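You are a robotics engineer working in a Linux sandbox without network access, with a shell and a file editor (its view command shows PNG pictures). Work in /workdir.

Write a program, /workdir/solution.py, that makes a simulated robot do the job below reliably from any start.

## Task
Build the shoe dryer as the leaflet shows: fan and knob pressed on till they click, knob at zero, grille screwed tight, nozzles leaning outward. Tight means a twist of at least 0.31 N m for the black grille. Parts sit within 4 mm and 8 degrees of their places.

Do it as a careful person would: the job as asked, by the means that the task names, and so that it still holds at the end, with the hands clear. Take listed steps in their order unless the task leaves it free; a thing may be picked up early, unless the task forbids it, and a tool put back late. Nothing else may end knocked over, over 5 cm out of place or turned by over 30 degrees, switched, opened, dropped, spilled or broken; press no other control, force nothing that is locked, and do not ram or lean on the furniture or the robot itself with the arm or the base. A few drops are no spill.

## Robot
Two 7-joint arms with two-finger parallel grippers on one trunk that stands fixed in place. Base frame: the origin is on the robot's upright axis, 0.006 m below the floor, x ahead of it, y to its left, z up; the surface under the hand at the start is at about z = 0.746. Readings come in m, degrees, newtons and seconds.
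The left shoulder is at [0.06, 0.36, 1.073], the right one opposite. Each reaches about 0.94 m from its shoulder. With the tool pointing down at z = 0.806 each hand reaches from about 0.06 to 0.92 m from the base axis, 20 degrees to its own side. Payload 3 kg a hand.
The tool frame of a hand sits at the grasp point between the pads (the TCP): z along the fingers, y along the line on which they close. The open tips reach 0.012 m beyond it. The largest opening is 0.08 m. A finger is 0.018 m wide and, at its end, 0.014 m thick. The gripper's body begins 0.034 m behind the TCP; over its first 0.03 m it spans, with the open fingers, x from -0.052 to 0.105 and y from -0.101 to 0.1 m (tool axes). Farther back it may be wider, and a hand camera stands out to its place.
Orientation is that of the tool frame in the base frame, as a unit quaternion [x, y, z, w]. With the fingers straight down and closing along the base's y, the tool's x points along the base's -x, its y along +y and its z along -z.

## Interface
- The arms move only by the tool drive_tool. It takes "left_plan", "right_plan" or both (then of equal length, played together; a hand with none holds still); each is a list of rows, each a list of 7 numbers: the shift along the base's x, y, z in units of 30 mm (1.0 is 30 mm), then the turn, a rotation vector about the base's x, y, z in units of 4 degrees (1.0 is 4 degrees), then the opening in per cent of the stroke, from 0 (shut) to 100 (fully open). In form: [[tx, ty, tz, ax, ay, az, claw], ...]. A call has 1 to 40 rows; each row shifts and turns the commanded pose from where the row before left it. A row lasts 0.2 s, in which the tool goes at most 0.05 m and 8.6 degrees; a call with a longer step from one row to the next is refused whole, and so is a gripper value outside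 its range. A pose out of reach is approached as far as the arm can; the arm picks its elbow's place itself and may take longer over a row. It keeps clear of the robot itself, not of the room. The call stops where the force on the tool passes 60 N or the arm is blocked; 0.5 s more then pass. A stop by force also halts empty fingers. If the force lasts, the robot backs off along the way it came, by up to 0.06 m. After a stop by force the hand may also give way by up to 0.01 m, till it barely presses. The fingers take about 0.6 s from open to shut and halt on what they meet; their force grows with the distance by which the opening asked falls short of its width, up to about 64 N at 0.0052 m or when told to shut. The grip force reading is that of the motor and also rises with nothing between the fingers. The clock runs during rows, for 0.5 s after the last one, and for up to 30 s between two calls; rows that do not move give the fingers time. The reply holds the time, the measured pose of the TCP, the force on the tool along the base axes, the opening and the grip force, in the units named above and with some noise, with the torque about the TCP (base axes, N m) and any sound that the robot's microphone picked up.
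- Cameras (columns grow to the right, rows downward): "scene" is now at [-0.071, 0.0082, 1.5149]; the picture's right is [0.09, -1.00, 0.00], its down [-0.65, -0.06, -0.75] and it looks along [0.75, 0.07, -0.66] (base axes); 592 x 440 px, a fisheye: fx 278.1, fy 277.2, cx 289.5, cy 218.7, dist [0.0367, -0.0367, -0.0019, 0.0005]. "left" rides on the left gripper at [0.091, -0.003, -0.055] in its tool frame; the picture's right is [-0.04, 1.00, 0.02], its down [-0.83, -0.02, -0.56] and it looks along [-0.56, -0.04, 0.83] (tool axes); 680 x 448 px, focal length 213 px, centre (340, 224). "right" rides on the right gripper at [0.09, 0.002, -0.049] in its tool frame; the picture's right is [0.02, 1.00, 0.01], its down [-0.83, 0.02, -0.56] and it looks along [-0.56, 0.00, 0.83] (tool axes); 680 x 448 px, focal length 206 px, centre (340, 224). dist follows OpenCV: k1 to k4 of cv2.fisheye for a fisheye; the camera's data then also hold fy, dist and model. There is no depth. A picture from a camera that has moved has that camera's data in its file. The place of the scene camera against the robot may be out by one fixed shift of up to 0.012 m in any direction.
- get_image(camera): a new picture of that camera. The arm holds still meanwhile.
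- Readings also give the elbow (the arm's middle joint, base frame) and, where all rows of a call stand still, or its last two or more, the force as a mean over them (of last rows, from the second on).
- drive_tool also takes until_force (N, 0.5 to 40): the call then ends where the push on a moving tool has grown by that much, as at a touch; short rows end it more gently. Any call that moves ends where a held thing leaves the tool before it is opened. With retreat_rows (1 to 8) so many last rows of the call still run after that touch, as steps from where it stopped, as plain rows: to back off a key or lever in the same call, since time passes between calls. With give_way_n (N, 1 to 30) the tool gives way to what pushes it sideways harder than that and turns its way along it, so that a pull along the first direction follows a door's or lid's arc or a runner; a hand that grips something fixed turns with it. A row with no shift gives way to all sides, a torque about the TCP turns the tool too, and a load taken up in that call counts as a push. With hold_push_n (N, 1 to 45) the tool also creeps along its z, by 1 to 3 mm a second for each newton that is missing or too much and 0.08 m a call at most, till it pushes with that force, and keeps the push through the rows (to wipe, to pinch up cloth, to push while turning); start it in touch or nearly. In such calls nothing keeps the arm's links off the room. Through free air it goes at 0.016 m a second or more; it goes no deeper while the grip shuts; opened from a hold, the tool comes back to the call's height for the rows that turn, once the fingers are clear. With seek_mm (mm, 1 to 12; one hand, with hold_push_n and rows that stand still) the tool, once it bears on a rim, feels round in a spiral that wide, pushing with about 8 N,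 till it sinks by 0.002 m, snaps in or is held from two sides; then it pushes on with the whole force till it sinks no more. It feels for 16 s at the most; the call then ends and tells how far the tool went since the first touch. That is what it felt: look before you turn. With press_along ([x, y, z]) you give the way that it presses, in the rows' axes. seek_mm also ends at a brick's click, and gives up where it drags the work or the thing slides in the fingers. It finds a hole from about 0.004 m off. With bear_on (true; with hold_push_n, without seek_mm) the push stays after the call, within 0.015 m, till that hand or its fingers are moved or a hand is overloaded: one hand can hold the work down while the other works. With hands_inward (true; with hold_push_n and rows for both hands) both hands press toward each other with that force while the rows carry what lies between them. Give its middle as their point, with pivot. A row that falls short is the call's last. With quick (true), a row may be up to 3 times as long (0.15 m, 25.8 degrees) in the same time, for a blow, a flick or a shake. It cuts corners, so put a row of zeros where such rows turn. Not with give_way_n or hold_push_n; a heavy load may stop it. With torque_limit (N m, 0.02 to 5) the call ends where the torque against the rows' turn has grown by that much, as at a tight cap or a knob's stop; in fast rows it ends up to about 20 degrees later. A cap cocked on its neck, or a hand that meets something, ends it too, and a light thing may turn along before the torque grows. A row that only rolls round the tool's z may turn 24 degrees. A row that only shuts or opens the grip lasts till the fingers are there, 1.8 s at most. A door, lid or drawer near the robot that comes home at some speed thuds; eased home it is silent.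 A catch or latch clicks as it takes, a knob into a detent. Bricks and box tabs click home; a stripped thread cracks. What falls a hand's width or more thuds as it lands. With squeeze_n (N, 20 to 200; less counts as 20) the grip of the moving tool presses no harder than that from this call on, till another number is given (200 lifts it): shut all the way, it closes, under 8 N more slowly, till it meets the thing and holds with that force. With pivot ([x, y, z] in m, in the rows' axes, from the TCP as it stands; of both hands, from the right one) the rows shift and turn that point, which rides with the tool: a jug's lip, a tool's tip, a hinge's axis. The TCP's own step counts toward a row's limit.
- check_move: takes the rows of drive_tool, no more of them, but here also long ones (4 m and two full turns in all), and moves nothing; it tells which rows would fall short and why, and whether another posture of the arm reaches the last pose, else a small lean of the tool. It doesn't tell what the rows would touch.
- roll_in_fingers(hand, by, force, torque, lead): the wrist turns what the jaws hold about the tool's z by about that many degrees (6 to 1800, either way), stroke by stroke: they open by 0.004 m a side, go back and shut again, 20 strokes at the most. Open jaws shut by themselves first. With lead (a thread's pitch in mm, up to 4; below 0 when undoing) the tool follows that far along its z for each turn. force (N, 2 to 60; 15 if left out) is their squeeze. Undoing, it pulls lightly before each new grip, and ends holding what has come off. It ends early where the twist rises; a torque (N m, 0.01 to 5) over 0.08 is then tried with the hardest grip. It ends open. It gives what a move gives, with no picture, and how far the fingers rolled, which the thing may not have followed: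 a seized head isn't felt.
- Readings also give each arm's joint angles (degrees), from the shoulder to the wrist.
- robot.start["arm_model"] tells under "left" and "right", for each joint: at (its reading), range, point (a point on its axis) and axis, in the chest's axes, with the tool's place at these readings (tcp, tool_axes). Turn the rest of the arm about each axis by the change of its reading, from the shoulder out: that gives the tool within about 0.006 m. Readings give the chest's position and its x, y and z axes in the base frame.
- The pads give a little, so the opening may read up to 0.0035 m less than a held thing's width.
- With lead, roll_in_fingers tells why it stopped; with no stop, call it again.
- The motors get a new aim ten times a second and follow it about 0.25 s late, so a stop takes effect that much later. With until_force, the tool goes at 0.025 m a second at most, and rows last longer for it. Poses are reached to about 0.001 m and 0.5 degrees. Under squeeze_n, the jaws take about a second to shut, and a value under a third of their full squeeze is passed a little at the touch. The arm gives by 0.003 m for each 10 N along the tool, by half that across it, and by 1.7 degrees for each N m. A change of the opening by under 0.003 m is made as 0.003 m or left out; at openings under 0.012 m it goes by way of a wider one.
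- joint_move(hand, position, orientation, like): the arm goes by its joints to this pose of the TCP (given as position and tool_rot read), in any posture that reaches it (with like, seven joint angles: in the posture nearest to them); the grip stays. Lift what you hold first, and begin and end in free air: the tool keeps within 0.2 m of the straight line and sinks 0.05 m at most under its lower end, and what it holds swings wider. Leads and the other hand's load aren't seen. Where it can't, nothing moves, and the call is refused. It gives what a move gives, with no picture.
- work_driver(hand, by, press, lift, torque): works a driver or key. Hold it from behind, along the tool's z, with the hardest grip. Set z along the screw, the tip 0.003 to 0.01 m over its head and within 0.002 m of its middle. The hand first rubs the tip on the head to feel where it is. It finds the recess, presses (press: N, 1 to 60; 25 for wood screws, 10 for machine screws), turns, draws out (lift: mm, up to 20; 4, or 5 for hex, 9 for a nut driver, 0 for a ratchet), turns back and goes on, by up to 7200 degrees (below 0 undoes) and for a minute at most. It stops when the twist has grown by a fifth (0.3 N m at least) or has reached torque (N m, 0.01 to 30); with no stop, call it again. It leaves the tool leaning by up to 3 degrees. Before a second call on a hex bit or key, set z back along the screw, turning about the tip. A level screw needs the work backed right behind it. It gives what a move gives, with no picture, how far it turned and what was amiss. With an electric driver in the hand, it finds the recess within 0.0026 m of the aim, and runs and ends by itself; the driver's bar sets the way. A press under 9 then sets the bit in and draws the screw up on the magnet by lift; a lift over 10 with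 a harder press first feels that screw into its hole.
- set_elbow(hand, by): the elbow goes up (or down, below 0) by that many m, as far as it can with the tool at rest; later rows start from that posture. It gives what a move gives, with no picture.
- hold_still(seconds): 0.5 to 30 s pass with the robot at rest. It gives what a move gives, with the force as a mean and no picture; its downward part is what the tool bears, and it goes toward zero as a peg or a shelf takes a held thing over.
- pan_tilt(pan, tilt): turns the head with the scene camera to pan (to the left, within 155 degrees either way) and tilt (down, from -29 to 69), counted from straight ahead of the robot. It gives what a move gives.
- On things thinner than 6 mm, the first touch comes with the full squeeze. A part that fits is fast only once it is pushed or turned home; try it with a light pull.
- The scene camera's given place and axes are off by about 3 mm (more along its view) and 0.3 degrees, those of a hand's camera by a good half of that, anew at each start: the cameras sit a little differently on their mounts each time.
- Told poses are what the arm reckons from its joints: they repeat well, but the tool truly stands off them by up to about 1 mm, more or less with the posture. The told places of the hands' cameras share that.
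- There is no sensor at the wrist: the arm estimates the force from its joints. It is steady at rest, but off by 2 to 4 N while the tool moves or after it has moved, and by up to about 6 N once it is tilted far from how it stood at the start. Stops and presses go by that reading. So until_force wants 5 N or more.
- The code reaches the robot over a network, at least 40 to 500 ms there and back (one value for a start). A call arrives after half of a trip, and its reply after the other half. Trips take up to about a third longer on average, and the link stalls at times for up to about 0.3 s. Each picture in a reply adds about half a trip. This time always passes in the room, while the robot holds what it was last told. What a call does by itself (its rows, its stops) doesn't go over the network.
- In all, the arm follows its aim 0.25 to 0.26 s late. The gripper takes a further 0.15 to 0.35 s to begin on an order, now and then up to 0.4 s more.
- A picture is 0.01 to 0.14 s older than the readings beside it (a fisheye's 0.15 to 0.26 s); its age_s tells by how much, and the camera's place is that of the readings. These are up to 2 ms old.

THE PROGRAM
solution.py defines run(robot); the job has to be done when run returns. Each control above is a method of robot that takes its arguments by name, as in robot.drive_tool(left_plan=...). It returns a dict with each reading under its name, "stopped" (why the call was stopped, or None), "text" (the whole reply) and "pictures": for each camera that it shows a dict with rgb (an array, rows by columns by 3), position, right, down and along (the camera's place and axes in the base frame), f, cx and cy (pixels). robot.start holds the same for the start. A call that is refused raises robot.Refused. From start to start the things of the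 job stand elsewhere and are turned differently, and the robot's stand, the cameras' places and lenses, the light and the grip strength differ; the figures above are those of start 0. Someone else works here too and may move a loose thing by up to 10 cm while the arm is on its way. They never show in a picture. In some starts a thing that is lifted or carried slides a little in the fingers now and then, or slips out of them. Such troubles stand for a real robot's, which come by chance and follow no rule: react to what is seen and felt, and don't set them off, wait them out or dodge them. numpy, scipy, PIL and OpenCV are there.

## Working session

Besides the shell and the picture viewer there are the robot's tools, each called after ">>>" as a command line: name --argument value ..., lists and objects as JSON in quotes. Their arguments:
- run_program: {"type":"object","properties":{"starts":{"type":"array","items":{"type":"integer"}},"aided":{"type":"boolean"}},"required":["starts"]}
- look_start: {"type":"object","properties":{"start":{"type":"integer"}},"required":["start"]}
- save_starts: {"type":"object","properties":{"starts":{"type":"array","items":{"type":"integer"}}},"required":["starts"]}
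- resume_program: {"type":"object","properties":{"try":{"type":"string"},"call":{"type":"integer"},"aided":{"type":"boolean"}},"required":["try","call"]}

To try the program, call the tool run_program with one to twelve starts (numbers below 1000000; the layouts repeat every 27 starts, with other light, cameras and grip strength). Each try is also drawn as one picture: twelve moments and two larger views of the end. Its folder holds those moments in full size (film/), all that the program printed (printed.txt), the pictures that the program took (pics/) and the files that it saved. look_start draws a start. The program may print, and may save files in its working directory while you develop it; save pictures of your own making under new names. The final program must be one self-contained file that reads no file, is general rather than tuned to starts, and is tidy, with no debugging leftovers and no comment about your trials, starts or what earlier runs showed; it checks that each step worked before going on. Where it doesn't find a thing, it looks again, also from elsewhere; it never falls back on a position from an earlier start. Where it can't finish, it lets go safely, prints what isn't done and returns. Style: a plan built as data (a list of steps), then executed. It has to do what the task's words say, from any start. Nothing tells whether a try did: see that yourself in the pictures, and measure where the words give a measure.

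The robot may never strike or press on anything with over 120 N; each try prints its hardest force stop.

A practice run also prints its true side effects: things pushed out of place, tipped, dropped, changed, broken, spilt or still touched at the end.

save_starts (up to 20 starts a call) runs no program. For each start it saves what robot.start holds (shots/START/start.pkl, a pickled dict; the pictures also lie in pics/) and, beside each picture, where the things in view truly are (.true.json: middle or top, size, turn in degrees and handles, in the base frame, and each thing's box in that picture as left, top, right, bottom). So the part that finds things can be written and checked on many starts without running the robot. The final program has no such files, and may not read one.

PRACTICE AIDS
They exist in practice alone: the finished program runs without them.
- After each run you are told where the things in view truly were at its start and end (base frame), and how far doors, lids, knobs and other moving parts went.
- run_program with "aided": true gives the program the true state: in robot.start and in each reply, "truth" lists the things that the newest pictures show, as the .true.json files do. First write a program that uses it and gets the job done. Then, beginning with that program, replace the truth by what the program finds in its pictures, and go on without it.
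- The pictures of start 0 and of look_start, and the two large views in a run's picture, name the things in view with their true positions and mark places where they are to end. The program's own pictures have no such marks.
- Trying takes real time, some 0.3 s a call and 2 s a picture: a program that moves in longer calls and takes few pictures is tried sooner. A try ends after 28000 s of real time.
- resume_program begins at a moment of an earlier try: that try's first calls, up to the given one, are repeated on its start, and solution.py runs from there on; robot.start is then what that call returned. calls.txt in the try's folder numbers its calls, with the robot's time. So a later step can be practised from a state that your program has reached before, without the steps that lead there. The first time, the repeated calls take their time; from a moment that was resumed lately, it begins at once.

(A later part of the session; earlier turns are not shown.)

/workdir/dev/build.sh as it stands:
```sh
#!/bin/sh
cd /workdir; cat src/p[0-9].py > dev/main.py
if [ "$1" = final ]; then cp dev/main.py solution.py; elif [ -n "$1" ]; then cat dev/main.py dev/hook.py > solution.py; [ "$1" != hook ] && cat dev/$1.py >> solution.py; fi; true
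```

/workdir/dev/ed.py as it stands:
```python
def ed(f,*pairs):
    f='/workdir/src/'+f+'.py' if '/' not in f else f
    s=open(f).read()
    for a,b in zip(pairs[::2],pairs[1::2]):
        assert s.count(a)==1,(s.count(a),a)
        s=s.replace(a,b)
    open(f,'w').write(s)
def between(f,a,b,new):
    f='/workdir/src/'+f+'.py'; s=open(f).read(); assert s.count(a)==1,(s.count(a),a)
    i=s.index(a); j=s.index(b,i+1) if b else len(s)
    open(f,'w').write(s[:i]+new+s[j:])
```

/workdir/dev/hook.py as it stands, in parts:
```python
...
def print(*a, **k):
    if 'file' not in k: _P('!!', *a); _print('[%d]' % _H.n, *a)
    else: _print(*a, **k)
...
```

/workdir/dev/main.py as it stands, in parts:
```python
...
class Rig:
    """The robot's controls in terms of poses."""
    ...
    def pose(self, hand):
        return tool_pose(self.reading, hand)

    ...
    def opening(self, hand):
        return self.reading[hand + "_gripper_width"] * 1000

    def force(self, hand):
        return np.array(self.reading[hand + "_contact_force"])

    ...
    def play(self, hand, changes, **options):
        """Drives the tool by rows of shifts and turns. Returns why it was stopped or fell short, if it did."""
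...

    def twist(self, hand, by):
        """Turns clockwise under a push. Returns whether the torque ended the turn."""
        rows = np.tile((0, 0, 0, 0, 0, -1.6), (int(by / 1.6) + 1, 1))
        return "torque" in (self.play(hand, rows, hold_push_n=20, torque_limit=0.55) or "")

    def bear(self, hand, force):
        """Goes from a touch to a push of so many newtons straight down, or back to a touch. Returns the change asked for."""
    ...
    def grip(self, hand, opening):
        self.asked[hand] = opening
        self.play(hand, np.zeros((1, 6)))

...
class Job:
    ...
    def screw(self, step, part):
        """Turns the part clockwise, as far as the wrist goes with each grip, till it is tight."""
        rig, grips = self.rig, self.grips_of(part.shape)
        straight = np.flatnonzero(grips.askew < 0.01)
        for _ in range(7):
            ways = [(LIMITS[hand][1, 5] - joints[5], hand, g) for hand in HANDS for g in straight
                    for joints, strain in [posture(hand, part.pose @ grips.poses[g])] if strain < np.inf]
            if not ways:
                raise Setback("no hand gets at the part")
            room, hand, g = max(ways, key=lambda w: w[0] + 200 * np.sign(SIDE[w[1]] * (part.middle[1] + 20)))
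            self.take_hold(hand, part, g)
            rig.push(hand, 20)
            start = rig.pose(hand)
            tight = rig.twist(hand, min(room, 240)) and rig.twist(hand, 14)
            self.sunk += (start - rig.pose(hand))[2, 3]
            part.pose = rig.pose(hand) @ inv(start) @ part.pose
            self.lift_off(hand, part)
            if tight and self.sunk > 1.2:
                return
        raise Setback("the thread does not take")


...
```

View /workdir/view/g199.png

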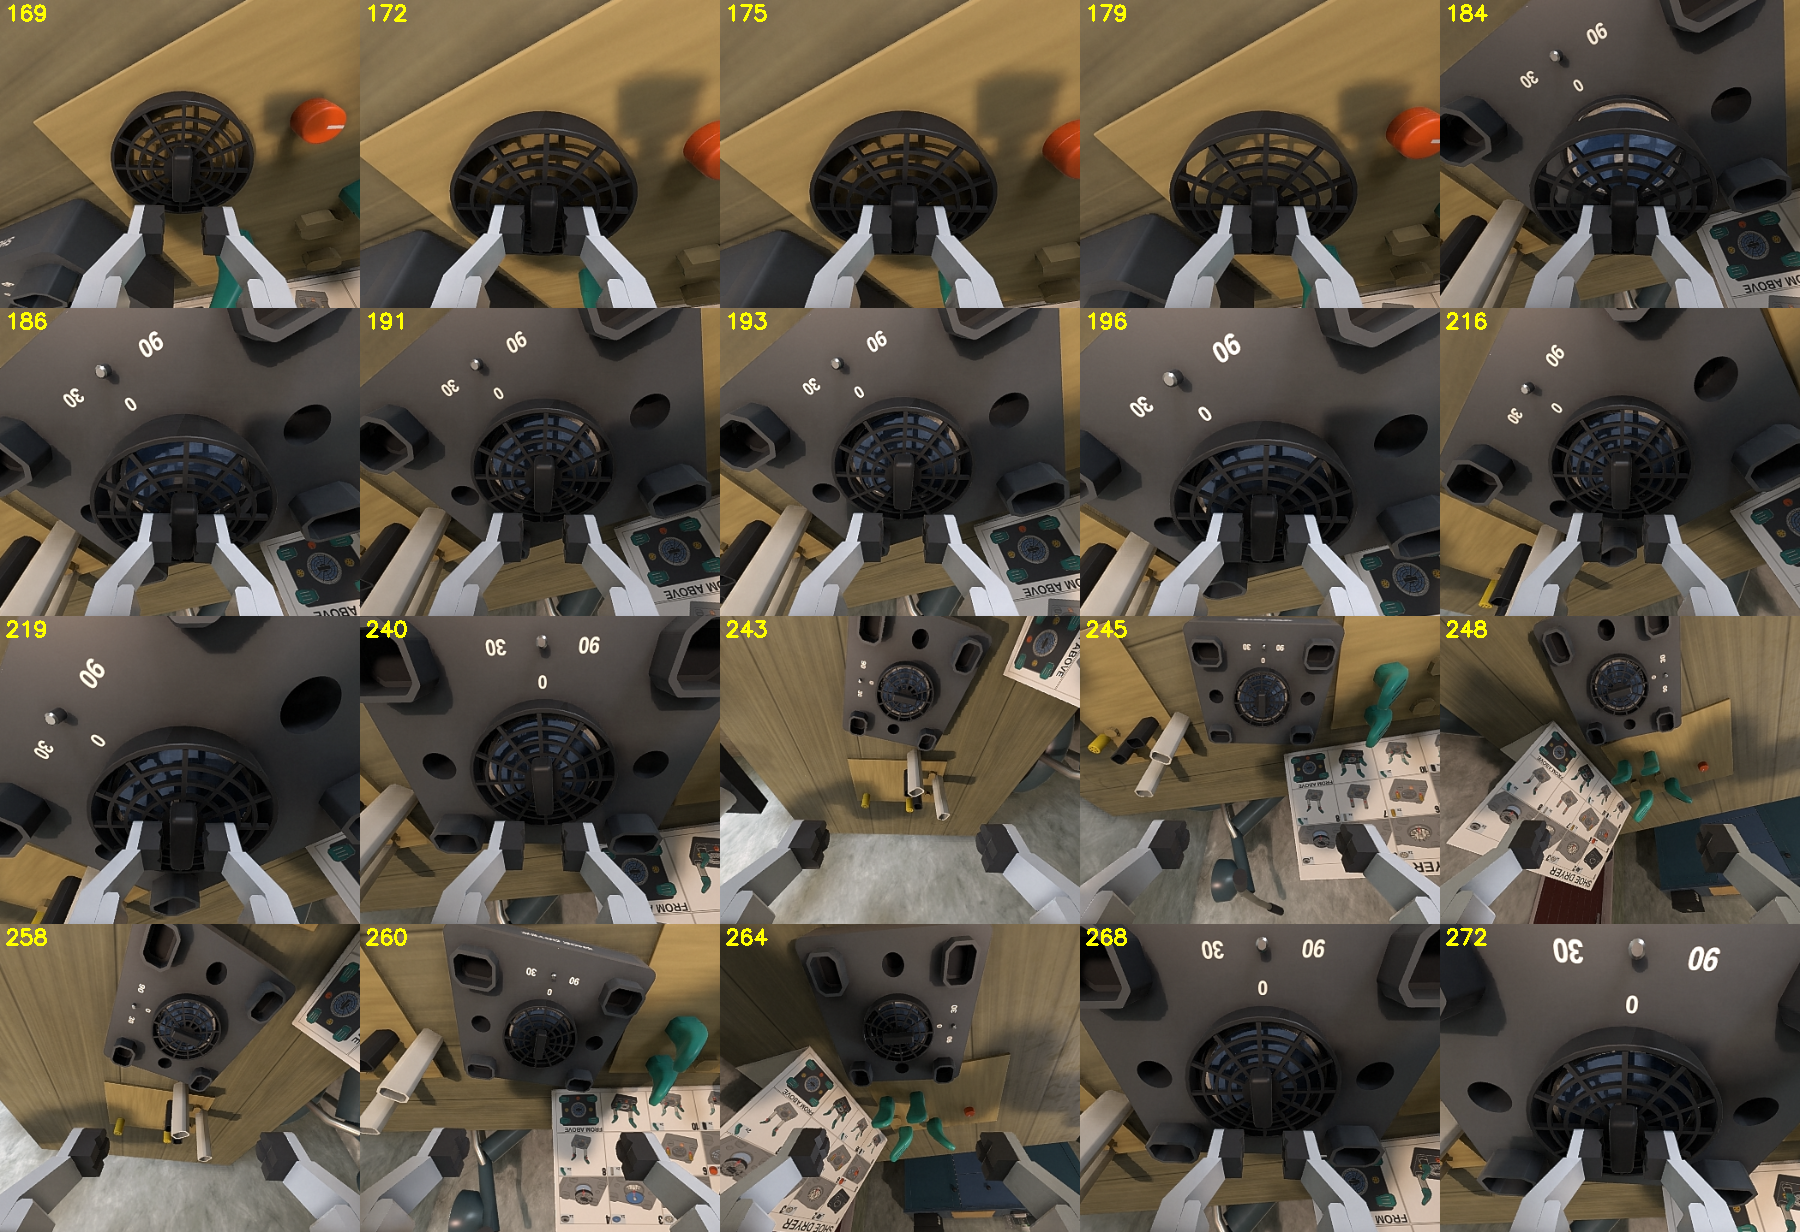

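View /workdir/view/k194.png

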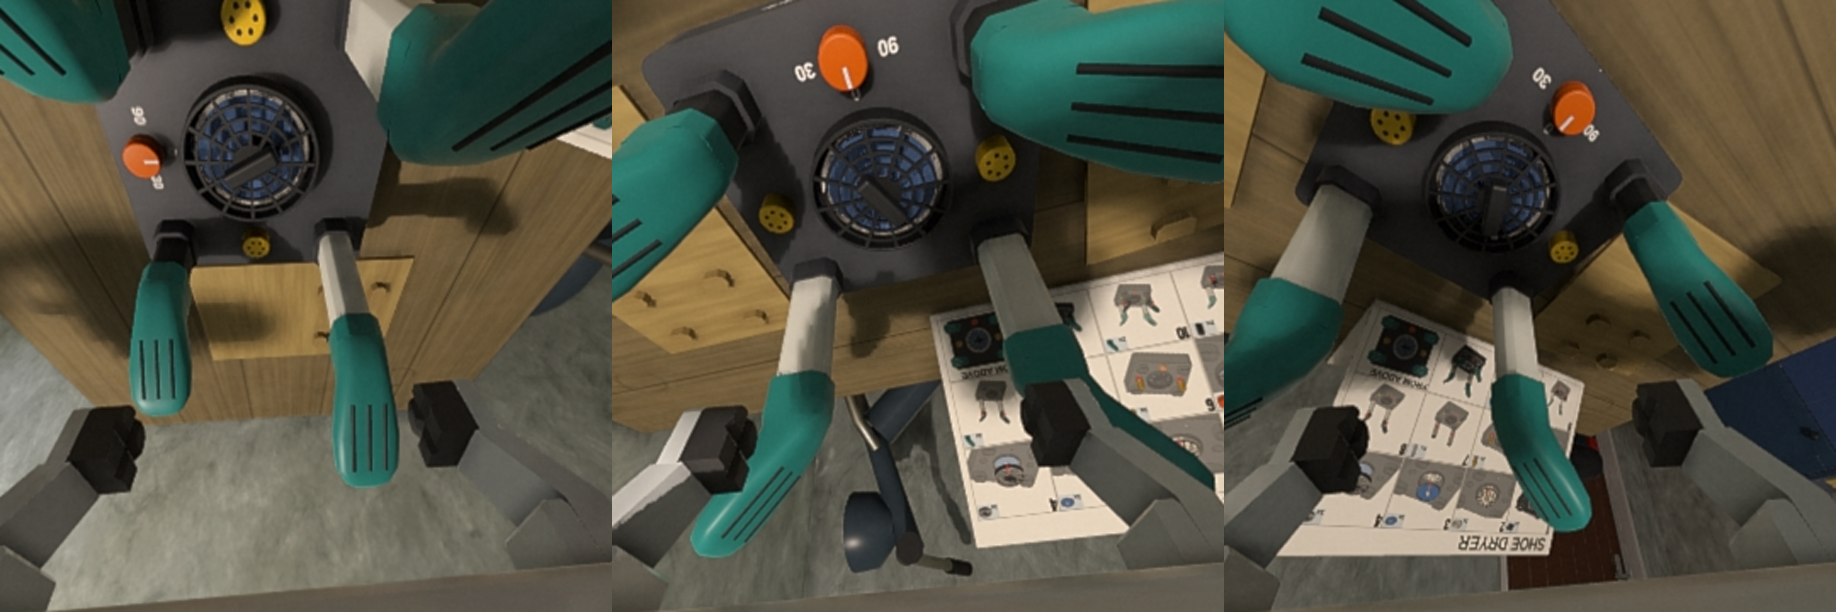

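```bash
cd /workdir; cat dev/hook.py | head -70; grep -n "torque_limit" runs/067_start170/log.txt | cut -c1-330
```

```text
# ---- dev hook
import pickle as _pk, time as _tm, sys as _sys, traceback as _tb, os as _os
np.set_printoptions(suppress=True, linewidth=200, precision=1)
class _H:
    n = 0; log = None; rec = None; truth = []; job = None; t = 0; resume = None; last = None
def _P(*a):
    if _H.log is None: _H.log = open('log.txt', 'w')
    print(*a, file=_H.log, flush=True)
def _tn(n): return {'long duct': 'long white', 'short duct': 'short black', 'nozzle': 'teal nozzle'}.get(n, n)
def _err(t):
    c = [x for x in _H.truth or [] if _tn(t.shape.name) in x['name']]
    if not c: return ''
    x = min(c, key=lambda x: norm(np.array(x['centre']) * 1000 - t.middle))
    yaw = np.degrees(np.arctan2(t.pose[1, 0], t.pose[0, 0])); per = {'fan': 30, 'filter': 1e-3, 'cartridge': 1e-3, 'grille': 180, 'long duct': 180, 'short duct': 180}.get(t.shape.name, 360)
    return 'err %s yaw %.0f tilt %.1f/%d' % (t.middle - np.array(x['centre']) * 1000, (yaw - x['yaw'] + per / 2) % per - per / 2, angle(t.pose[:3, 2], np.array([0, 0, 1])), x['tilt'])
class _Rec:
    def __init__(s, robot):
        s.r = robot; s.start = robot.start; s.Refused = robot.Refused; s.f = open('rec.pkl', 'wb'); _pk.dump((_H.n, 'start', {}, dict(robot.start)), s.f)
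    def __getattr__(s, name):
        def f(**k):
            st = [fr.name for fr in _tb.extract_stack()[:-2] if not fr.name.startswith(('_', '<')) and fr.name not in ('play', 'run', 'carry_out', 'main')]
            try: o = getattr(s.r, name)(**k)
            except s.Refused as e:
                _H.n += 1; _P(_H.n, 'REFUSED', name, e); _pk.dump((_H.n, name, k, str(e)), s.f); raise
            _H.n += 1; _pk.dump((_H.n, name, k, dict(o)), s.f); s.f.flush()
            if name == 'get_image': _H.truth = o.get('truth'); _P(' ', _H.n, 'img', k['camera'], '/'.join(st[-3:])); return o
            if name == 'hold_still': return o
            h = k.get('hand') or ('left' if 'left_plan' in k else 'right'); rows = np.array(k.get(h + '_plan', [[0] * 7]))
            if h + '_position' not in o: _P(' ', _H.n, name, o['text']); return o
            _H.t = o['time_s']; T = tool_pose(o, h)
            extra = [l for l in o['text'].split('\n') if l and not l.startswith(('time_s', 'left_', 'right_', 'chest', 'head')) and 'joints allow' not in l]
            _P(' ', _H.n, 't%.0f' % _H.t, h[0].upper(), '/'.join(st[-3:]), name[:5] * (name != 'drive_tool'), len(rows), rows[:, :3].sum(0) * 30, *[f'{a}={b}' for a, b in k.items() if 'plan' not in a and a != 'press_along'],
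               '->', T[:3, 3], 'F', np.array(o[h + '_contact_force']), 'Tz', o[h + '_torque'][2], 'w%.1f' % (o[h + '_gripper_width'] * 1000), 'E%.0f' % norm(links(h, posture(h, T)[0])[0][:3, 3] - np.array(o[h + '_elbow']) * 1000), *[e[:130] for e in extra])
            return o
        return f
def _wrap(cls, name, before=None, after=None):
    if not hasattr(cls, name): return
    old = getattr(cls, name)
    def _f(self, *a, **k):
        c = before(self, *a, **k) if before else None
        r = old(self, *a, **k)
        if after: after(self, r, c, *a, **k)
        return r
    setattr(cls, name, _f)
_lk = likeness
def likeness(thing, *a, **k):
    r = _lk(thing, *a, **k); _H.prev, _H.last = _H.last, r
    return r
def _snap(self, step, setbacks):
    _H.job = self; robot = self.rig.robot; self.rig.robot = None; g = self.grips; self.grips = {}
    _pk.dump(_plain((self, RANDOM.bit_generator.state)), open(f'snap{_H.n}.pkl', 'wb')); self.rig.robot = robot; self.grips = g
    _P('== STEP', step.name, setbacks, 'call', _H.n, 't', _H.t, 'cpu %.0f' % _tm.process_time())
def _plain(o, memo=None):
    import io
    class P(_pk.Pickler):
        def persistent_id(s, x):
            if isinstance(x, type) and globals().get(x.__name__) is x and x.__module__ == Job.__module__: return ('cls', x.__name__)
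            if isinstance(x, Kind): return ('kind', [k for k in KINDS if KINDS[k] is x][0])
    b = io.BytesIO(); P(b).dump(o); return b.getvalue()
def _restore(path):
    import io
    class U(_pk.Unpickler):
        def persistent_load(s, p): return globals()[p[1]] if p[0] == 'cls' else KINDS[p[1]]
    job, state = U(io.BytesIO(_pk.load(open(path, 'rb')))).load(); RANDOM.bit_generator.state = state
    return job
_wrap(Job, 'prepare', _snap)
def _route(self, r, c, step, *a, **k):
    if r: _P('  ROUTE', r[0].shape.name, r[0].middle, *['%s %s g%d lean%.0f' % (m.action, m.hand, m.grip, angle((m.place @ self.grips[r[0].shape.name].poses[m.grip])[:3, 2], DOWN[:3, 2])) for m in r[1]])
257:  184 t252 L screw/twist  40 [0. 0. 0.] hold_push_n=20 torque_limit=0.55 -> [687.7   1.7 828.2] F [-8.3  4.3 19.5] Tz 0.13 w11.1 E37
258:  185 t260 L screw/twist  40 [0. 0. 0.] hold_push_n=20 torque_limit=0.55 -> [687.5   1.6 827.6] F [-8.7  4.6 18.4] Tz 0.11 w11.1 E66
259:  186 t269 L screw/twist  40 [0. 0. 0.] hold_push_n=20 torque_limit=0.55 -> [687.6   1.6 826.8] F [-8.2  4.6 20.8] Tz 0.02 w11.1 E91
260:  187 t276 L screw/twist  31 [0. 0. 0.] hold_push_n=20 torque_limit=0.55 -> [687.5   1.8 826.3] F [-8.   6.5 21.4] Tz 0.09 w11.1 E109
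280:  203 t306 L screw/twist  40 [0. 0. 0.] hold_push_n=20 torque_limit=0.55 -> [687.5   1.9 826.1] F [-7.9  3.9 19.3] Tz 0.11 w11.1 E59
281:  204 t310 L screw/twist  40 [0. 0. 0.] hold_push_n=20 torque_limit=0.55 -> [687.5   1.7 826.1] F [ 0.6 -1.3 -0.3] Tz 0.22 w11.1 E64 stopped in row 9 (left hand): the torque grew by the amount asked; the commanded pose is now the measured one
282:  205 t311 L screw/twist  9 [0. 0. 0.] hold_push_n=20 torque_limit=0.55 -> [687.5   1.7 826.1] F [0.  0.1 0. ] Tz 0.23 w11.1 E63 stopped in row 3 (left hand): the torque grew by the amount asked; the commanded pose is now the measured one
374:  271 t398 R click_at_zero/set_pointer  11 [ 0.  0. -0.] torque_limit=0.4 -> [610.2 -10.8 808.2] F [-0.2  0.1  0.8] Tz 0.16 w24.8 E25
```

```bash
cd /workdir; for d in runs/06[0-7]_start*; do [ -f $d/log.txt ] || continue; echo -n "$(basename $d): "; grep "screw/twist" $d/log.txt | grep -e stopped -e "twist  9 " | sed -E 's/.*twist +([0-9]+) .* Tz ([-0-9.]+) w[0-9.]+ E[0-9]+( stopped in row ([0-9]+))?.*/[\1 rows stop@\4 T\2]/' | tr '\n' ' '; echo; done
```

```text
060_start1008: 
061_start1006: 
062_start105: 
063_start135: [40 rows stop@14 T0.2] [9 rows stop@3 T0.35] 
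063_start136: [40 rows stop@30 T0.36] [9 rows stop@9 T0.43] 
063_start137: [40 rows stop@17 T0.19] [9 rows stop@3 T0.21] 
063_start138: [33 rows stop@32 T0.3] [9 rows stop@3 T0.31] 
063_start139: [40 rows stop@35 T0.17] [9 rows stop@3 T0.08] 
063_start140: 
063_start141: [33 rows stop@14 T0.13] [9 rows stop@3 T0.14] 
063_start142: [9 rows stop@ T0.17] [40 rows stop@22 T0.02] [9 rows stop@6 T0.08] 
063_start143: [40 rows stop@38 T0.39] [9 rows stop@3 T0.37] 
063_start144: [40 rows stop@16 T-0.08] [9 rows stop@6 T0.19] 
063_start145: [32 rows stop@5 T0.38] [9 rows stop@3 T0.42] 
063_start146: [40 rows stop@29 T-0.08] [9 rows stop@3 T-0.07] 
064_start139: [40 rows stop@35 T0.22] [9 rows stop@3 T0.22] 
064_start140: [40 rows stop@35 T0.23] [9 rows stop@3 T0.25] 
064_start147: [40 rows stop@4 T0.13] [9 rows stop@3 T0.26] 
064_start148: [40 rows stop@38 T0.33] [9 rows stop@3 T0.17] 
064_start149: [33 rows stop@15 T0.18] [9 rows stop@3 T0.21] 
064_start150: [40 rows stop@25 T0.13] [9 rows stop@3 T0.15] 
064_start151: [40 rows stop@35 T-0.09] [9 rows stop@5 T0.12] 
064_start152: [40 rows stop@38 T-0.08] [9 rows stop@3 T-0.08] 
064_start153: [40 rows stop@38 T-0.03] [9 rows stop@3 T-0.1] 
064_start154: [40 rows stop@26 T0.18] [9 rows stop@3 T0.16] 
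064_start155: [40 rows stop@25 T0.06] [9 rows stop@3 T0.04] 
064_start156: [32 rows stop@19 T0.03] [9 rows stop@3 T-0.08] 
065_start153: 
066_start157: [40 rows stop@15 T0.13] [9 rows stop@3 T0.13] 
066_start158: [33 rows stop@10 T0.04] [9 rows stop@3 T0.12] 
066_start159: [32 rows stop@28 T0.07] [9 rows stop@3 T0.09] 
066_start160: [40 rows stop@31 T0.05] [9 rows stop@7 T0.12] 
066_start161: [40 rows stop@19 T-0.05] [9 rows stop@3 T0.02] 
066_start162: [40 rows stop@13 T-0.07] [9 rows stop@3 T-0.07] 
066_start163: [40 rows stop@28 T0.05] [9 rows stop@3 T0.12] 
066_start164: [40 rows stop@15 T0.1] [9 rows stop@3 T0.03] 
066_start165: [9 rows stop@ T0.04] [32 rows stop@30 T-0.09] [9 rows stop@3 T-0.1] 
066_start166: [40 rows stop@35 T0.05] [9 rows stop@3 T0.07] 
066_start167: [40 rows stop@12 T-0.23] [9 rows stop@3 T0.12] 
066_start168: [32 rows stop@14 T0.15] [9 rows stop@3 T0.09] 
067_start169: [9 rows stop@ T-0.01] [40 rows stop@26 T0.0] [9 rows stop@3 T0.09] 
067_start170: [40 rows stop@9 T0.22] [9 rows stop@3 T0.23] 
067_start171: [40 rows stop@19 T0.23] [9 rows stop@3 T0.24] 
067_start172: [33 rows stop@5 T0.4] [9 rows stop@3 T0.29] 
067_start173: [40 rows stop@29 T0.08] [9 rows stop@3 T0.05] 
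067_start174: [40 rows stop@34 T-0.05] [9 rows stop@8 T-0.04] 
067_start175: [40 rows stop@39 T0.09] [9 rows stop@3 T0.22] 
067_start176: [32 rows stop@14 T0.12] [9 rows stop@3 T0.11] 
067_start177: [40 rows stop@25 T-0.03] [9 rows stop@3 T-0.01] 
067_start178: [9 rows stop@ T-0.04] [32 rows stop@8 T0.2] [9 rows stop@3 T0.19] 
067_start179: [40 rows stop@38 T0.18] [9 rows stop@3 T0.09] 
067_start180: [40 rows stop@39 T-0.13] [9 rows stop@3 T-0.22] 
```

```bash
cd /workdir; sed -n 254,288p runs/067_start170/log.txt | cut -c1-200; echo; grep -n "screw/" runs/067_start174/log.txt | cut -c1-220 | tail -14; grep -n "screw/" runs/063_start136/log.txt | cut -c1-220 | tail -8
```

```text
      follow grille 0.56 [ 0.  -0.  -0.  -0.   0.1 -0. ]  
  182 t242 L take_hold/close_on/grip  1 [0. 0. 0.] -> [687.5   1.9 829.1] F [ 0.2  0.4 -0.3] Tz 0.06 w11.1 E8
  183 t243 L screw/push  3 [0. 0. 0.] hold_push_n=19.6 -> [687.6   1.9 829.1] F [-8.2  5.4 19.4] Tz 0.05 w11.1 E8
  184 t252 L screw/twist  40 [0. 0. 0.] hold_push_n=20 torque_limit=0.55 -> [687.7   1.7 828.2] F [-8.3  4.3 19.5] Tz 0.13 w11.1 E37
  185 t260 L screw/twist  40 [0. 0. 0.] hold_push_n=20 torque_limit=0.55 -> [687.5   1.6 827.6] F [-8.7  4.6 18.4] Tz 0.11 w11.1 E66
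  186 t269 L screw/twist  40 [0. 0. 0.] hold_push_n=20 torque_limit=0.55 -> [687.6   1.6 826.8] F [-8.2  4.6 20.8] Tz 0.02 w11.1 E91
  187 t276 L screw/twist  31 [0. 0. 0.] hold_push_n=20 torque_limit=0.55 -> [687.5   1.8 826.3] F [-8.   6.5 21.4] Tz 0.09 w11.1 E109
  188 t277 L screw/lift_off/bear  1 [-0.7  0.5  5.7] -> [687.5   1.9 826.3] F [-1.8  1.6 10.7] Tz 0.08 w11.1 E109
  189 t278 L screw/lift_off/bear  1 [-0.2  0.1  2.9] -> [687.4   1.9 826.3] F [ 0.7 -0.6  4.8] Tz 0.09 w11.1 E109
  190 t279 L screw/lift_off/bear  1 [ 0.  -0.1  1.4] -> [687.4   1.9 826.3] F [ 1.7 -1.2  2.7] Tz 0.09 w11.1 E109
  191 t280 L screw/lift_off/bear  1 [ 0.1 -0.1  0.8] -> [687.4   1.9 826.3] F [ 2.4 -1.7  0.8] Tz 0.09 w11.1 E109
  192 t281 L screw/lift_off/grip  1 [0. 0. 0.] -> [686.9   2.7 826.2] F [-0.2  0.6  0.1] Tz 0.01 w21.1 E110
  193 t282 L lift_off/back_out/drive  3 [-0.5  0.8 32.4] -> [686.    3.4 858.4] F [ 1.  -0.5 -0.3] Tz 0.17 w21.1 E109
  194 t285 L approach/travel/drive  11 [ 0.2 -0.4  2.4] -> [687.    2.1 861.2] F [0.4 0.2 0.2] Tz -0.01 w21.1 E69
  195 t288 L approach/travel/drive  12 [ 0.9 -0.8  0.1] -> [687.4   0.5 861. ] F [-0.9  0.7  0.4] Tz 0.0 w21.1 E30
  196 img left approach/watch/look
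      follow base 0.69 [ 0.  -0.2 -0.   0.   0.   0. ]  
      follow grille 0.6 [-0.1  0.3 -0.1  0.1 -0.5  0.3]  
  197 t290 L approach/reach/drive  1 [ -0.3   0.3 -17.2] -> [687.2   1.6 844.6] F [-1.   0.1 -0.1] Tz 0.08 w21.1 E30
  198 t291 L approach/lower/drive  4 [  0.1   0.  -18.1] until_force=6 -> [687.5   1.9 826.5] F [-0.2  0.7  0.3] Tz 0.04 w21.1 E30
      short 0.1
  199 img left approach/watch/look
      follow base 0.69 [ 0.4 -0.  -0.   0.   0.  -0. ]  
      follow grille 0.5 [-0.   0.1  0.2  0.1  0.1  0.1]  
  201 t294 L take_hold/close_on/grip  1 [0. 0. 0.] -> [687.4   1.6 826.8] F [0.5 0.3 1.6] Tz -0.09 w11.1 E30
  202 t296 L screw/push  3 [0. 0. 0.] hold_push_n=20.3 -> [687.4   1.6 826.8] F [-7.8  5.6 21.3] Tz -0.09 w11.1 E30
  203 t306 L screw/twist  40 [0. 0. 0.] hold_push_n=20 torque_limit=0.55 -> [687.5   1.9 826.1] F [-7.9  3.9 19.3] Tz 0.11 w11.1 E59
  204 t310 L screw/twist  40 [0. 0. 0.] hold_push_n=20 torque_limit=0.55 -> [687.5   1.7 826.1] F [ 0.6 -1.3 -0.3] Tz 0.22 w11.1 E64 stopped in row 9 (left hand): the torque grew by the amount asked; 
  205 t311 L screw/twist  9 [0. 0. 0.] hold_push_n=20 torque_limit=0.55 -> [687.5   1.7 826.1] F [0.  0.1 0. ] Tz 0.23 w11.1 E63 stopped in row 3 (left hand): the torque grew by the amount asked; the 
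  206 t312 L screw/lift_off/grip  1 [0. 0. 0.] -> [687.4   1.6 826.1] F [-0.5  0.3  0.4] Tz 0.0 w21.1 E63
  207 t313 L lift_off/back_out/drive  3 [-0.  -0.1 32.9] -> [687.6   1.7 858.5] F [-1.8  0.9 -0.4] Tz 0.05 w21.1 E63
== STEP knob 0 call 207 t 313.3 cpu 85
  ROUTE knob [579.8 275.  752.5] pick right g304 lean10 insert right g304 lean10
  208 t316 L fly/travel/drive  3 [ 0.1  0.1 65.4] -> [687.8   1.5 923.6] F [ 0.6 -0.1 -1.3] Tz 0.04 w21.1 E59
  209 t318 L fly/travel/drive  4 [-40.9  86.   73.7] -> [647.   87.5 997.7] F [ 0.7 -0.3 -0.2] Tz 0.01 w21.1 E48

279:  206 t306 L screw/push  3 [0. 0. 0.] hold_push_n=19.6 -> [623.1  62.1 835.7] F [-7.6  4.7 19.8] Tz 0.18 w11.2 E30
280:  207 t315 L screw/twist  40 [0. 0. 0.] hold_push_n=20 torque_limit=0.55 -> [623.   61.  835.2] F [-6.9  3.5 20.2] Tz 0.11 w11.2 E63
281:  208 t323 L screw/twist  40 [0. 0. 0.] hold_push_n=20 torque_limit=0.55 -> [622.1  60.5 834.3] F [-5.6  3.  20.3] Tz 0.16 w11.2 E97
282:  209 t332 L screw/twist  40 [0. 0. 0.] hold_push_n=20 torque_limit=0.55 -> [621.7  61.  833.7] F [-8.2  3.6 19.9] Tz 0.17 w11.2 E133
283:  210 t339 L screw/twist  31 [0. 0. 0.] hold_push_n=20 torque_limit=0.55 -> [622.   61.8 833. ] F [-9.1  4.7 19.7] Tz 0.18 w11.2 E158
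284:  211 t340 L screw/lift_off/bear  1 [-0.8  0.4  5.2] -> [622.   61.8 833. ] F [-2.9  1.4  8.9] Tz 0.17 w11.2 E157
285:  212 t341 L screw/lift_off/bear  1 [-0.3  0.1  2.4] -> [622.   61.8 833.1] F [-1.9  0.4  4.6] Tz 0.17 w11.2 E157
286:  213 t342 L screw/lift_off/bear  1 [-0.2  0.1  1.3] -> [622.   61.8 833.1] F [-0.6 -0.7  0. ] Tz 0.17 w11.2 E157
287:  214 t343 L screw/lift_off/grip  1 [0. 0. 0.] -> [621.5  62.4 833.1] F [-0.3 -1.  -1. ] Tz 0.19 w21.2 E157
303:  226 t360 L screw/push  3 [0. 0. 0.] hold_push_n=19.6 -> [623.1  61.1 833.2] F [-8.6  5.5 19.9] Tz -0.03 w11.2 E14
304:  227 t371 L screw/twist  40 [0. 0. 0.] hold_push_n=20 torque_limit=0.55 -> [622.7  60.8 832.7] F [0.1 0.6 0.3] Tz -0.05 w11.2 E41 stopped in row 34 (left hand): the torque grew by the amount asked; the commanded pos
305:  228 t375 L screw/twist  9 [0. 0. 0.] hold_push_n=20 torque_limit=0.55 -> [622.6  60.8 832.6] F [0.1 0.4 0.8] Tz -0.04 w11.2 E47 stopped in row 8 (left hand): the torque grew by the amount asked; the commanded pose 
306:  229 t376 L screw/lift_off/grip  1 [0. 0. 0.] -> [622.6  61.  831.7] F [-0.5  0.3  0.8] Tz 0.25 w21.2 E47
262:  189 t316 L screw/lift_off/bear  1 [-0.7  0.5  5.7] -> [711.6  96.5 827.3] F [-4.9  2.1 10.5] Tz -0.12 w11.2 E94
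263:  190 t316 L screw/lift_off/bear  1 [-0.4  0.3  3. ] -> [711.6  96.6 827.3] F [ 2.9 -2.   2.9] Tz -0.13 w11.2 E94
264:  191 t317 L screw/lift_off/bear  1 [ 0.2 -0.   1.1] -> [711.6  96.6 827.3] F [ 0.8 -2.4  1.5] Tz -0.11 w11.2 E94
265:  192 t319 L screw/lift_off/grip  1 [0. 0. 0.] -> [711.4  96.7 826.8] F [-0.9 -0.1  2.1] Tz -0.07 w21.1 E94
280:  203 t335 L screw/push  3 [0. 0. 0.] hold_push_n=22.1 -> [712.2  96.2 827.2] F [-10.2   2.5  22.3] Tz 0.2 w11.2 E12
281:  204 t342 L screw/twist  40 [0. 0. 0.] hold_push_n=20 torque_limit=0.55 -> [712.1  95.9 826.4] F [-0.8 -1.4  1.2] Tz 0.36 w12.1 E36 stopped in row 30 (left hand): the torque grew by the amount asked; the commanded p
282:  205 t345 L screw/twist  9 [0. 0. 0.] hold_push_n=20 torque_limit=0.55 -> [712.3  94.6 825.7] F [-4.3  0.6  2.6] Tz 0.43 w16.5 E42 stopped in row 9 (left hand): the torque grew by the amount asked; the commanded pos
283:  206 t347 L screw/lift_off/grip  1 [0. 0. 0.] -> [712.3  94.6 825.8] F [ 0.7 -0.4 -0.2] Tz -0.04 w26.2 E42
```

```bash
cd /workdir; cp -r src src_bak_069; cp solution.py solution_069.py; cat > dev/slip.py <<'E'


def run(robot):
    np.set_printoptions(suppress=True, precision=2)
    rig, hand = Rig(robot), "left"
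    rig.asked[hand] = 0
    def show(tag):
        p = rig.pose(hand)
        print(tag, 't%.1f' % rig.reading['time_s'], p[:3, 3].round(1), 'yaw %.1f' % np.degrees(np.arctan2(p[1, 0], p[0, 0])), 'F', rig.force(hand), 'Tz', rig.reading[hand + '_torque'][2], 'w %.1f' % rig.opening(hand), (rig.reading['stopped'] or '')[:18])
    show('start')
    for push in (20, 32):
        rig.push(hand, push); show('push')
        for i in range(7):
            rig.play(hand, np.array([(0, 0, 0, 0, 0, -0.8)]), hold_push_n=push); show(' step')
        rig.play(hand, np.array([(0, 0, 0, 0, 0, 1.2)]), hold_push_n=push); show(' back')
        rig.bear(hand, 0); show('relaxed')
E
cat dev/main.py dev/slip.py > solution.py
```

```text
(no output)
```

>>> resume_program --try "069_start199" --call 194

```text
start 199: the program ran to its end; ended at 378 s after 28 calls; force stops 0; side effects: dryer grille is still touched; picture: runs/070_start199/film.png
truly, at the start (base frame, m): shoe dryer base middle [0.702, 0.073, 0.784], turned -89.0 degrees; short black duct middle [0.739, -0.191, 0.791], turned 92.0 degrees; teal nozzle middle [0.809, 0.447, 0.802], turned -3.0 degrees; short black duct middle [0.772, -0.256, 0.791], turned -69.0 degrees; teal nozzle middle [0.694, 0.418, 0.802], turned -155.0 degrees; long white duct middle [0.83, -0.21, 0.819], turned 77.0 degrees; teal nozzle middle [0.804, 0.281, 0.802], turned -91.0 degrees; long white duct middle [0.748, -0.12, 0.811], turned -133.0 degrees; teal nozzle middle [0.726, 0.282, 0.802], turned -91.0 degrees; yellow charcoal cartridge middle [0.756, -0.325, 0.777], turned -20.0 degrees; yellow charcoal cartridge middle [0.609, -0.31, 0.777], turned -88.0 degrees; blue filter middle [0.532, 0.426, 0.761],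 turned -146.0 degrees; white fan wheel middle [0.633, -0.208, 0.766], turned -88.0 degrees; black grille middle [0.595, 0.295, 0.77], turned 152.0 degrees; orange timer knob middle [0.605, 0.387, 0.762], turned -24.0 degrees; nozzle board middle [0.681, 0.339, 0.756], turned -91.0 degrees
truly, at the end (base frame, m): shoe dryer base middle [0.708, 0.072, 0.784], turned -98.0 degrees; short black duct middle [0.739, -0.191, 0.791], turned 92.0 degrees; teal nozzle middle [0.809, 0.447, 0.802], turned -3.0 degrees; short black duct middle [0.772, -0.256, 0.791], turned -69.0 degrees; teal nozzle middle [0.694, 0.418, 0.802], turned -155.0 degrees; long white duct middle [0.83, -0.21, 0.819], turned 77.0 degrees; teal nozzle middle [0.804, 0.281, 0.802], turned -91.0 degrees; long white duct middle [0.748, -0.12, 0.811], turned -133.0 degrees; teal nozzle middle [0.726, 0.282, 0.802], turned -91.0 degrees; yellow charcoal cartridge middle [0.756, -0.325, 0.777], turned -20.0 degrees; yellow charcoal cartridge middle [0.609, -0.31, 0.777], turned -88.0 degrees; blue filter middle [0.708, 0.073, 0.809], turned 155.0 degrees; white fan wheel middle [0.708, 0.072, 0.787], turned -131.0 degrees; black grille middle [0.708, 0.072, 0.818], turned 174.0 degrees; orange timer knob middle [0.605, 0.387, 0.762], turned -24.0 degrees; nozzle board middle [0.681, 0.339, 0.756], turned -91.0 degrees
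start t347.5 [706.   71.9 834.1] yaw -1.0 F [1.  2.  1.6] Tz 0.37 w 11.5 stopped in row 7 (
push t349.0 [706.9  71.2 834.1] yaw -1.1 F [-5.2  4.8 19.3] Tz 0.25 w 11.5 
 step t350.1 [707.2  71.2 834.1] yaw -1.3 F [-5.3  2.8 19.5] Tz 0.46 w 11.5 
 step t351.1 [707.6  71.3 834.1] yaw -1.8 F [-3.1  3.  18.8] Tz 0.62 w 11.5 
 step t352.2 [708.3  70.9 834. ] yaw -2.5 F [-1.8  1.7 18.9] Tz 0.65 w 11.5 
 step t353.2 [708.5  70.9 834. ] yaw -3.4 F [-4.   1.2 20.6] Tz 0.84 w 11.5 
 step t354.3 [708.5  70.9 834. ] yaw -3.9 F [-1.2  1.4 20.3] Tz 0.84 w 11.9 
 step t355.5 [708.5  70.9 834. ] yaw -5.0 F [-2.6  1.9 20.1] Tz 0.67 w 12.2 
 step t356.6 [708.5  70.9 834. ] yaw -5.5 F [-1.9  1.7 20.2] Tz 0.7 w 12.2 
 back t357.6 [708.5  70.9 834. ] yaw -5.4 F [-1.6  1.9 19.8] Tz 0.31 w 12.2 
relaxed t361.8 [706.9  71.9 834.1] yaw -5.5 F [-0.3  0.4  1.9] Tz 0.28 w 11.5 
push t363.3 [708.   71.6 834.1] yaw -5.3 F [-8.3  5.1 29.5] Tz 0.36 w 11.5 
 step t364.4 [708.7  71.4 834. ] yaw -5.7 F [-4.9  3.6 29. ] Tz 0.53 w 11.5 
 step t365.5 [708.7  71.4 834. ] yaw -6.2 F [-6.6  3.4 31.5] Tz 0.86 w 11.5 
 step t366.5 [708.7  71.4 833.9] yaw -6.9 F [-6.3  4.5 33.4] Tz 0.93 w 11.9 
 step t367.6 [708.8  71.4 833.9] yaw -7.7 F [-4.5  4.2 30.7] Tz 0.87 w 11.9 
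 step t368.6 [708.9  71.4 833.9] yaw -8.5 F [-5.9  4.2 34. ] Tz 0.84 w 12.2 
 step t369.6 [709.   71.4 833.8] yaw -9.5 F [-4.4  3.  31.9] Tz 0.86 w 12.6 
 step t370.7 [709.   71.4 833.8] yaw -10.0 F [-5.6  2.6 32. ] Tz 0.81 w 13.0 
 back t371.7 [709.1  71.4 833.8] yaw -9.6 F [-6.3  3.3 32.2] Tz 0.49 w 12.6 
relaxed t378.0 [707.6  72.4 834.2] yaw -9.9 F [1.2 1.2 1.3] Tz 0.46 w 11.9
```

```bash
cd /workdir; cat > dev/slip.py <<'E'


def run(robot):
    np.set_printoptions(suppress=True, precision=2)
    rig, hand = Rig(robot), "left"
    rig.asked[hand] = 0
    def show(tag, look=False):
        p = rig.pose(hand); r = rig.reading
        msg = (tag, 't%.1f' % r['time_s'], p[:3, 3].round(1), 'yaw %.1f' % np.degrees(np.arctan2(p[1, 0], p[0, 0])), 'F', rig.force(hand), 'Tz', r[hand + '_torque'][2], 'w %.1f' % rig.opening(hand), (r['stopped'] or '')[:18])
        tr = [(t['name'][-6:], np.round(np.array(t['centre'][:2]) * 1000, 1), t['yaw']) for t in robot.get_image(camera=hand)['truth'] if 'base' in t['name'] or 'grille' in t['name']] if look else ''
        print(*msg, tr)
    show('start', 1)
    for push in (20, 35):
        rig.grip(hand, 20); show('open', 1); rig.grip(hand, 0)
        rig.push(hand, push); show('push')
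        for i in range(4):
            rig.play(hand, np.array([(0, 0, 0, 0, 0, -0.8)] * 3), hold_push_n=push); show(' step', 1)
        rig.play(hand, np.array([(0, 0, 0, 0, 0, 1.2)]), hold_push_n=push)
        rig.bear(hand, 0); show('relaxed', 1)
E
cat dev/main.py dev/slip.py > solution.py
```

```text
(no output)
```

>>> resume_program --try "069_start199" --call 194 --aided true

```text
start 199: the program ran to its end; ended at 387 s after 38 calls; force stops 0; side effects: dryer grille is still touched; picture: runs/071_start199/film.png
truly, at the start (base frame, m): shoe dryer base middle [0.702, 0.073, 0.784], turned -89.0 degrees; short black duct middle [0.739, -0.191, 0.791], turned 92.0 degrees; teal nozzle middle [0.809, 0.447, 0.802], turned -3.0 degrees; short black duct middle [0.772, -0.256, 0.791], turned -69.0 degrees; teal nozzle middle [0.694, 0.418, 0.802], turned -155.0 degrees; long white duct middle [0.83, -0.21, 0.819], turned 77.0 degrees; teal nozzle middle [0.804, 0.281, 0.802], turned -91.0 degrees; long white duct middle [0.748, -0.12, 0.811], turned -133.0 degrees; teal nozzle middle [0.726, 0.282, 0.802], turned -91.0 degrees; yellow charcoal cartridge middle [0.756, -0.325, 0.777], turned -20.0 degrees; yellow charcoal cartridge middle [0.609, -0.31, 0.777], turned -88.0 degrees; blue filter middle [0.532, 0.426, 0.761], turned -146.0 degrees; white fan wheel middle [0.633, -0.208, 0.766], turned -88.0 degrees; black grille middle [0.595, 0.295, 0.77], turned 152.0 degrees; orange timer knob middle [0.605, 0.387, 0.762], turned -24.0 degrees; nozzle board middle [0.681, 0.339, 0.756], turned -91.0 degrees
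truly, at the end (base frame, m): shoe dryer base middle [0.709, 0.071, 0.784], turned -103.0 degrees; short black duct middle [0.739, -0.191, 0.791], turned 92.0 degrees; teal nozzle middle [0.809, 0.447, 0.802], turned -3.0 degrees; short black duct middle [0.772, -0.256, 0.791], turned -69.0 degrees; teal nozzle middle [0.694, 0.418, 0.802], turned -155.0 degrees; long white duct middle [0.83, -0.21, 0.819], turned 77.0 degrees; teal nozzle middle [0.804, 0.281, 0.802], turned -91.0 degrees; long white duct middle [0.748, -0.12, 0.811], turned -133.0 degrees; teal nozzle middle [0.726, 0.282, 0.802], turned -91.0 degrees; yellow charcoal cartridge middle [0.756, -0.325, 0.777], turned -20.0 degrees; yellow charcoal cartridge middle [0.609, -0.31, 0.777], turned -88.0 degrees; blue filter middle [0.709, 0.072, 0.809], turned 151.0 degrees; black grille middle [0.709, 0.071, 0.818], turned 169.0 degrees; orange timer knob middle [0.605, 0.387, 0.762], turned -24.0 degrees; nozzle board middle [0.681, 0.339, 0.756], turned -91.0 degrees; duct board middle [0.708, -0.242, 0.756], turned -88.0 degrees
start t347.5 [706.   71.9 834.1] yaw -1.0 F [1.  2.  1.6] Tz 0.37 w 11.5 stopped in row 7 ( [('r base', array([707.,  72.]), -91.0), ('grille', array([707.,  72.]), -179.0)]
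open t349.8 [706.3  71.8 834. ] yaw -1.5 F [ 0.4  0.3 -0.3] Tz 0.01 w 20.5  [('r base', array([707.,  72.]), -91.0), ('grille', array([707.,  72.]), -179.0)]
push t353.2 [707.4  71.3 834.1] yaw -1.1 F [-4.9  4.  19.9] Tz 0.29 w 11.5  
 step t354.7 [708.5  71.  834.1] yaw -2.4 F [-1.4  2.9 20.4] Tz 0.78 w 11.5  [('r base', array([709.,  71.]), -93.0), ('grille', array([709.,  71.]), 179.0)]
 step t356.7 [708.9  70.8 834. ] yaw -4.8 F [-2.1  2.5 19.5] Tz 0.89 w 11.9  [('r base', array([709.,  70.]), -94.0), ('grille', array([709.,  70.]), 179.0)]
 step t358.7 [709.1  70.8 834.1] yaw -7.1 F [-0.6  2.1 20.1] Tz 0.82 w 12.6  [('r base', array([709.,  70.]), -94.0), ('grille', array([709.,  70.]), 179.0)]
 step t360.6 [709.2  70.9 834.1] yaw -9.4 F [ 0.4  2.2 21. ] Tz 0.95 w 13.7  [('r base', array([709.,  70.]), -94.0), ('grille', array([709.,  70.]), 179.0)]
relaxed t366.4 [706.5  72.1 834. ] yaw -9.4 F [-0.3  2.1  2. ] Tz 0.58 w 12.2  [('r base', array([707.,  72.]), -97.0), ('grille', array([707.,  72.]), 175.0)]
open t368.4 [706.4  71.9 833.5] yaw -10.0 F [-0.3  0.4  0.5] Tz 0.07 w 20.2  [('r base', array([707.,  72.]), -97.0), ('grille', array([707.,  72.]), 175.0)]
push t371.9 [708.9  71.  833.4] yaw -9.1 F [-7.9  5.6 29.9] Tz 0.48 w 11.9  
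 step t373.4 [710.2  70.4 833.1] yaw -10.8 F [-4.5  4.  34.3] Tz 1.04 w 12.2  [('r base', array([711.,  70.]), -100.0), ('grille', array([711.,  70.]), 173.0)]
 step t375.3 [710.5  70.2 833.1] yaw -12.6 F [-0.8  2.6 34.9] Tz 1.21 w 12.6  [('r base', array([711.,  70.]), -100.0), ('grille', array([711.,  70.]), 172.0)]
 step t377.3 [710.6  70.  833.1] yaw -14.8 F [-3.7  3.1 34. ] Tz 1.16 w 13.0  [('r base', array([711.,  69.]), -101.0), ('grille', array([711.,  69.]), 171.0)]
 step t379.2 [710.8  69.9 833.1] yaw -17.2 F [-0.7 -0.2 36.2] Tz 1.36 w 13.7  [('r base', array([712.,  69.]), -101.0), ('grille', array([712.,  69.]), 171.0)]
relaxed t386.1 [708.1  71.4 833.4] yaw -17.9 F [ 1.4 -0.9  1.5] Tz 0.37 w 13.7  [('r base', array([709.,  71.]), -103.0), ('grille', array([709.,  71.]), 169.0)]
```

```bash
cd /workdir/dev && python3 - <<'E'
from ed import *
ed('p4','''    def twist(self, hand, by):''','''    def twist(self, hand, by, torque):''',
'''hold_push_n=20, torque_limit=0.55)''','''hold_push_n=20, torque_limit=torque)''',
'''rig.twist(hand, min(room, 240)) and rig.twist(hand, 14)''','''rig.twist(hand, min(room, 240), torque=0.55) and rig.twist(hand, 14, torque=0.35)''')
E
./build.sh; cd ..; cat > dev/slip.py <<'E'


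def run(robot):
    np.set_printoptions(suppress=True, precision=2)
    rig, hand = Rig(robot), "left"
    rig.asked[hand] = 0
    def show(tag, look=False):
        p = rig.pose(hand); r = rig.reading
        msg = (tag, 't%.1f' % r['time_s'], p[:3, 3].round(1), 'yaw %.1f' % np.degrees(np.arctan2(p[1, 0], p[0, 0])), 'F', rig.force(hand), 'Tz', r[hand + '_torque'][2], 'w %.1f' % rig.opening(hand), (r['stopped'] or '')[:18])
        tr = [(t['name'][-6:], np.round(np.array(t['centre'][:2]) * 1000, 1), t['yaw']) for t in robot.get_image(camera=hand)['truth'] if 'base' in t['name'] or 'grille' in t['name']] if look else ''
        print(*msg, tr)
    show('start', 1)
    print(rig.twist(hand, 14, 0.35)); show('second', 1)
    rig.bear(hand, 0); rig.grip(hand, 21); show('open', 1)
E
cat dev/main.py dev/slip.py > solution.py
```

```text
(no output)
```

>>> resume_program --try "069_start199" --call 194 --aided true

```text
start 199: the program ran to its end; ended at 352 s after 5 calls; force stops 0; side effects: the hand isn't clear of dryer filter; picture: runs/072_start199/film.png
truly, at the start (base frame, m): shoe dryer base middle [0.702, 0.073, 0.784], turned -89.0 degrees; short black duct middle [0.739, -0.191, 0.791], turned 92.0 degrees; teal nozzle middle [0.809, 0.447, 0.802], turned -3.0 degrees; short black duct middle [0.772, -0.256, 0.791], turned -69.0 degrees; teal nozzle middle [0.694, 0.418, 0.802], turned -155.0 degrees; long white duct middle [0.83, -0.21, 0.819], turned 77.0 degrees; teal nozzle middle [0.804, 0.281, 0.802], turned -91.0 degrees; long white duct middle [0.748, -0.12, 0.811], turned -133.0 degrees; teal nozzle middle [0.726, 0.282, 0.802], turned -91.0 degrees; yellow charcoal cartridge middle [0.756, -0.325, 0.777], turned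 -20.0 degrees; yellow charcoal cartridge middle [0.609, -0.31, 0.777], turned -88.0 degrees; blue filter middle [0.532, 0.426, 0.761], turned -146.0 degrees; white fan wheel middle [0.633, -0.208, 0.766], turned -88.0 degrees; black grille middle [0.595, 0.295, 0.77], turned 152.0 degrees; orange timer knob middle [0.605, 0.387, 0.762], turned -24.0 degrees; nozzle board middle [0.681, 0.339, 0.756], turned -91.0 degrees
truly, at the end (base frame, m): shoe dryer base middle [0.709, 0.07, 0.784], turned -94.0 degrees; short black duct middle [0.739, -0.191, 0.791], turned 92.0 degrees; teal nozzle middle [0.809, 0.447, 0.802], turned -3.0 degrees; short black duct middle [0.772, -0.256, 0.791], turned -69.0 degrees; teal nozzle middle [0.694, 0.418, 0.802], turned -155.0 degrees; long white duct middle [0.83, -0.21, 0.819], turned 77.0 degrees; teal nozzle middle [0.804, 0.281, 0.802], turned -91.0 degrees; long white duct middle [0.748, -0.12, 0.811], turned -133.0 degrees; teal nozzle middle [0.726, 0.282, 0.802], turned -91.0 degrees; yellow charcoal cartridge middle [0.756, -0.325, 0.777], turned -20.0 degrees; yellow charcoal cartridge middle [0.609, -0.31, 0.777], turned -88.0 degrees; blue filter middle [0.709, 0.071, 0.809], turned 159.0 degrees; black grille middle [0.709, 0.07, 0.818], turned 178.0 degrees; orange timer knob middle [0.605, 0.387, 0.762], turned -24.0 degrees; nozzle board middle [0.681, 0.339, 0.756], turned -91.0 degrees; duct board middle [0.708, -0.242, 0.756], turned -88.0 degrees
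start t347.5 [706.   71.9 834.1] yaw -1.0 F [1.  2.  1.6] Tz 0.37 w 11.5 stopped in row 7 ( [('r base', array([707.,  72.]), -91.0), ('grille', array([707.,  72.]), -179.0)]
True
second t349.9 [708.1  70.5 834.1] yaw -3.7 F [-0.5  0.8  0.3] Tz 0.32 w 11.5 stopped in row 4 ( [('r base', array([709.,  70.]), -94.0), ('grille', array([709.,  70.]), 178.0)]
open t351.7 [708.4  70.4 833.8] yaw -4.2 F [ 0.1 -0.8  0.8] Tz 0.04 w 21.2  [('r base', array([709.,  70.]), -94.0), ('grille', array([709.,  70.]), 178.0)]
```

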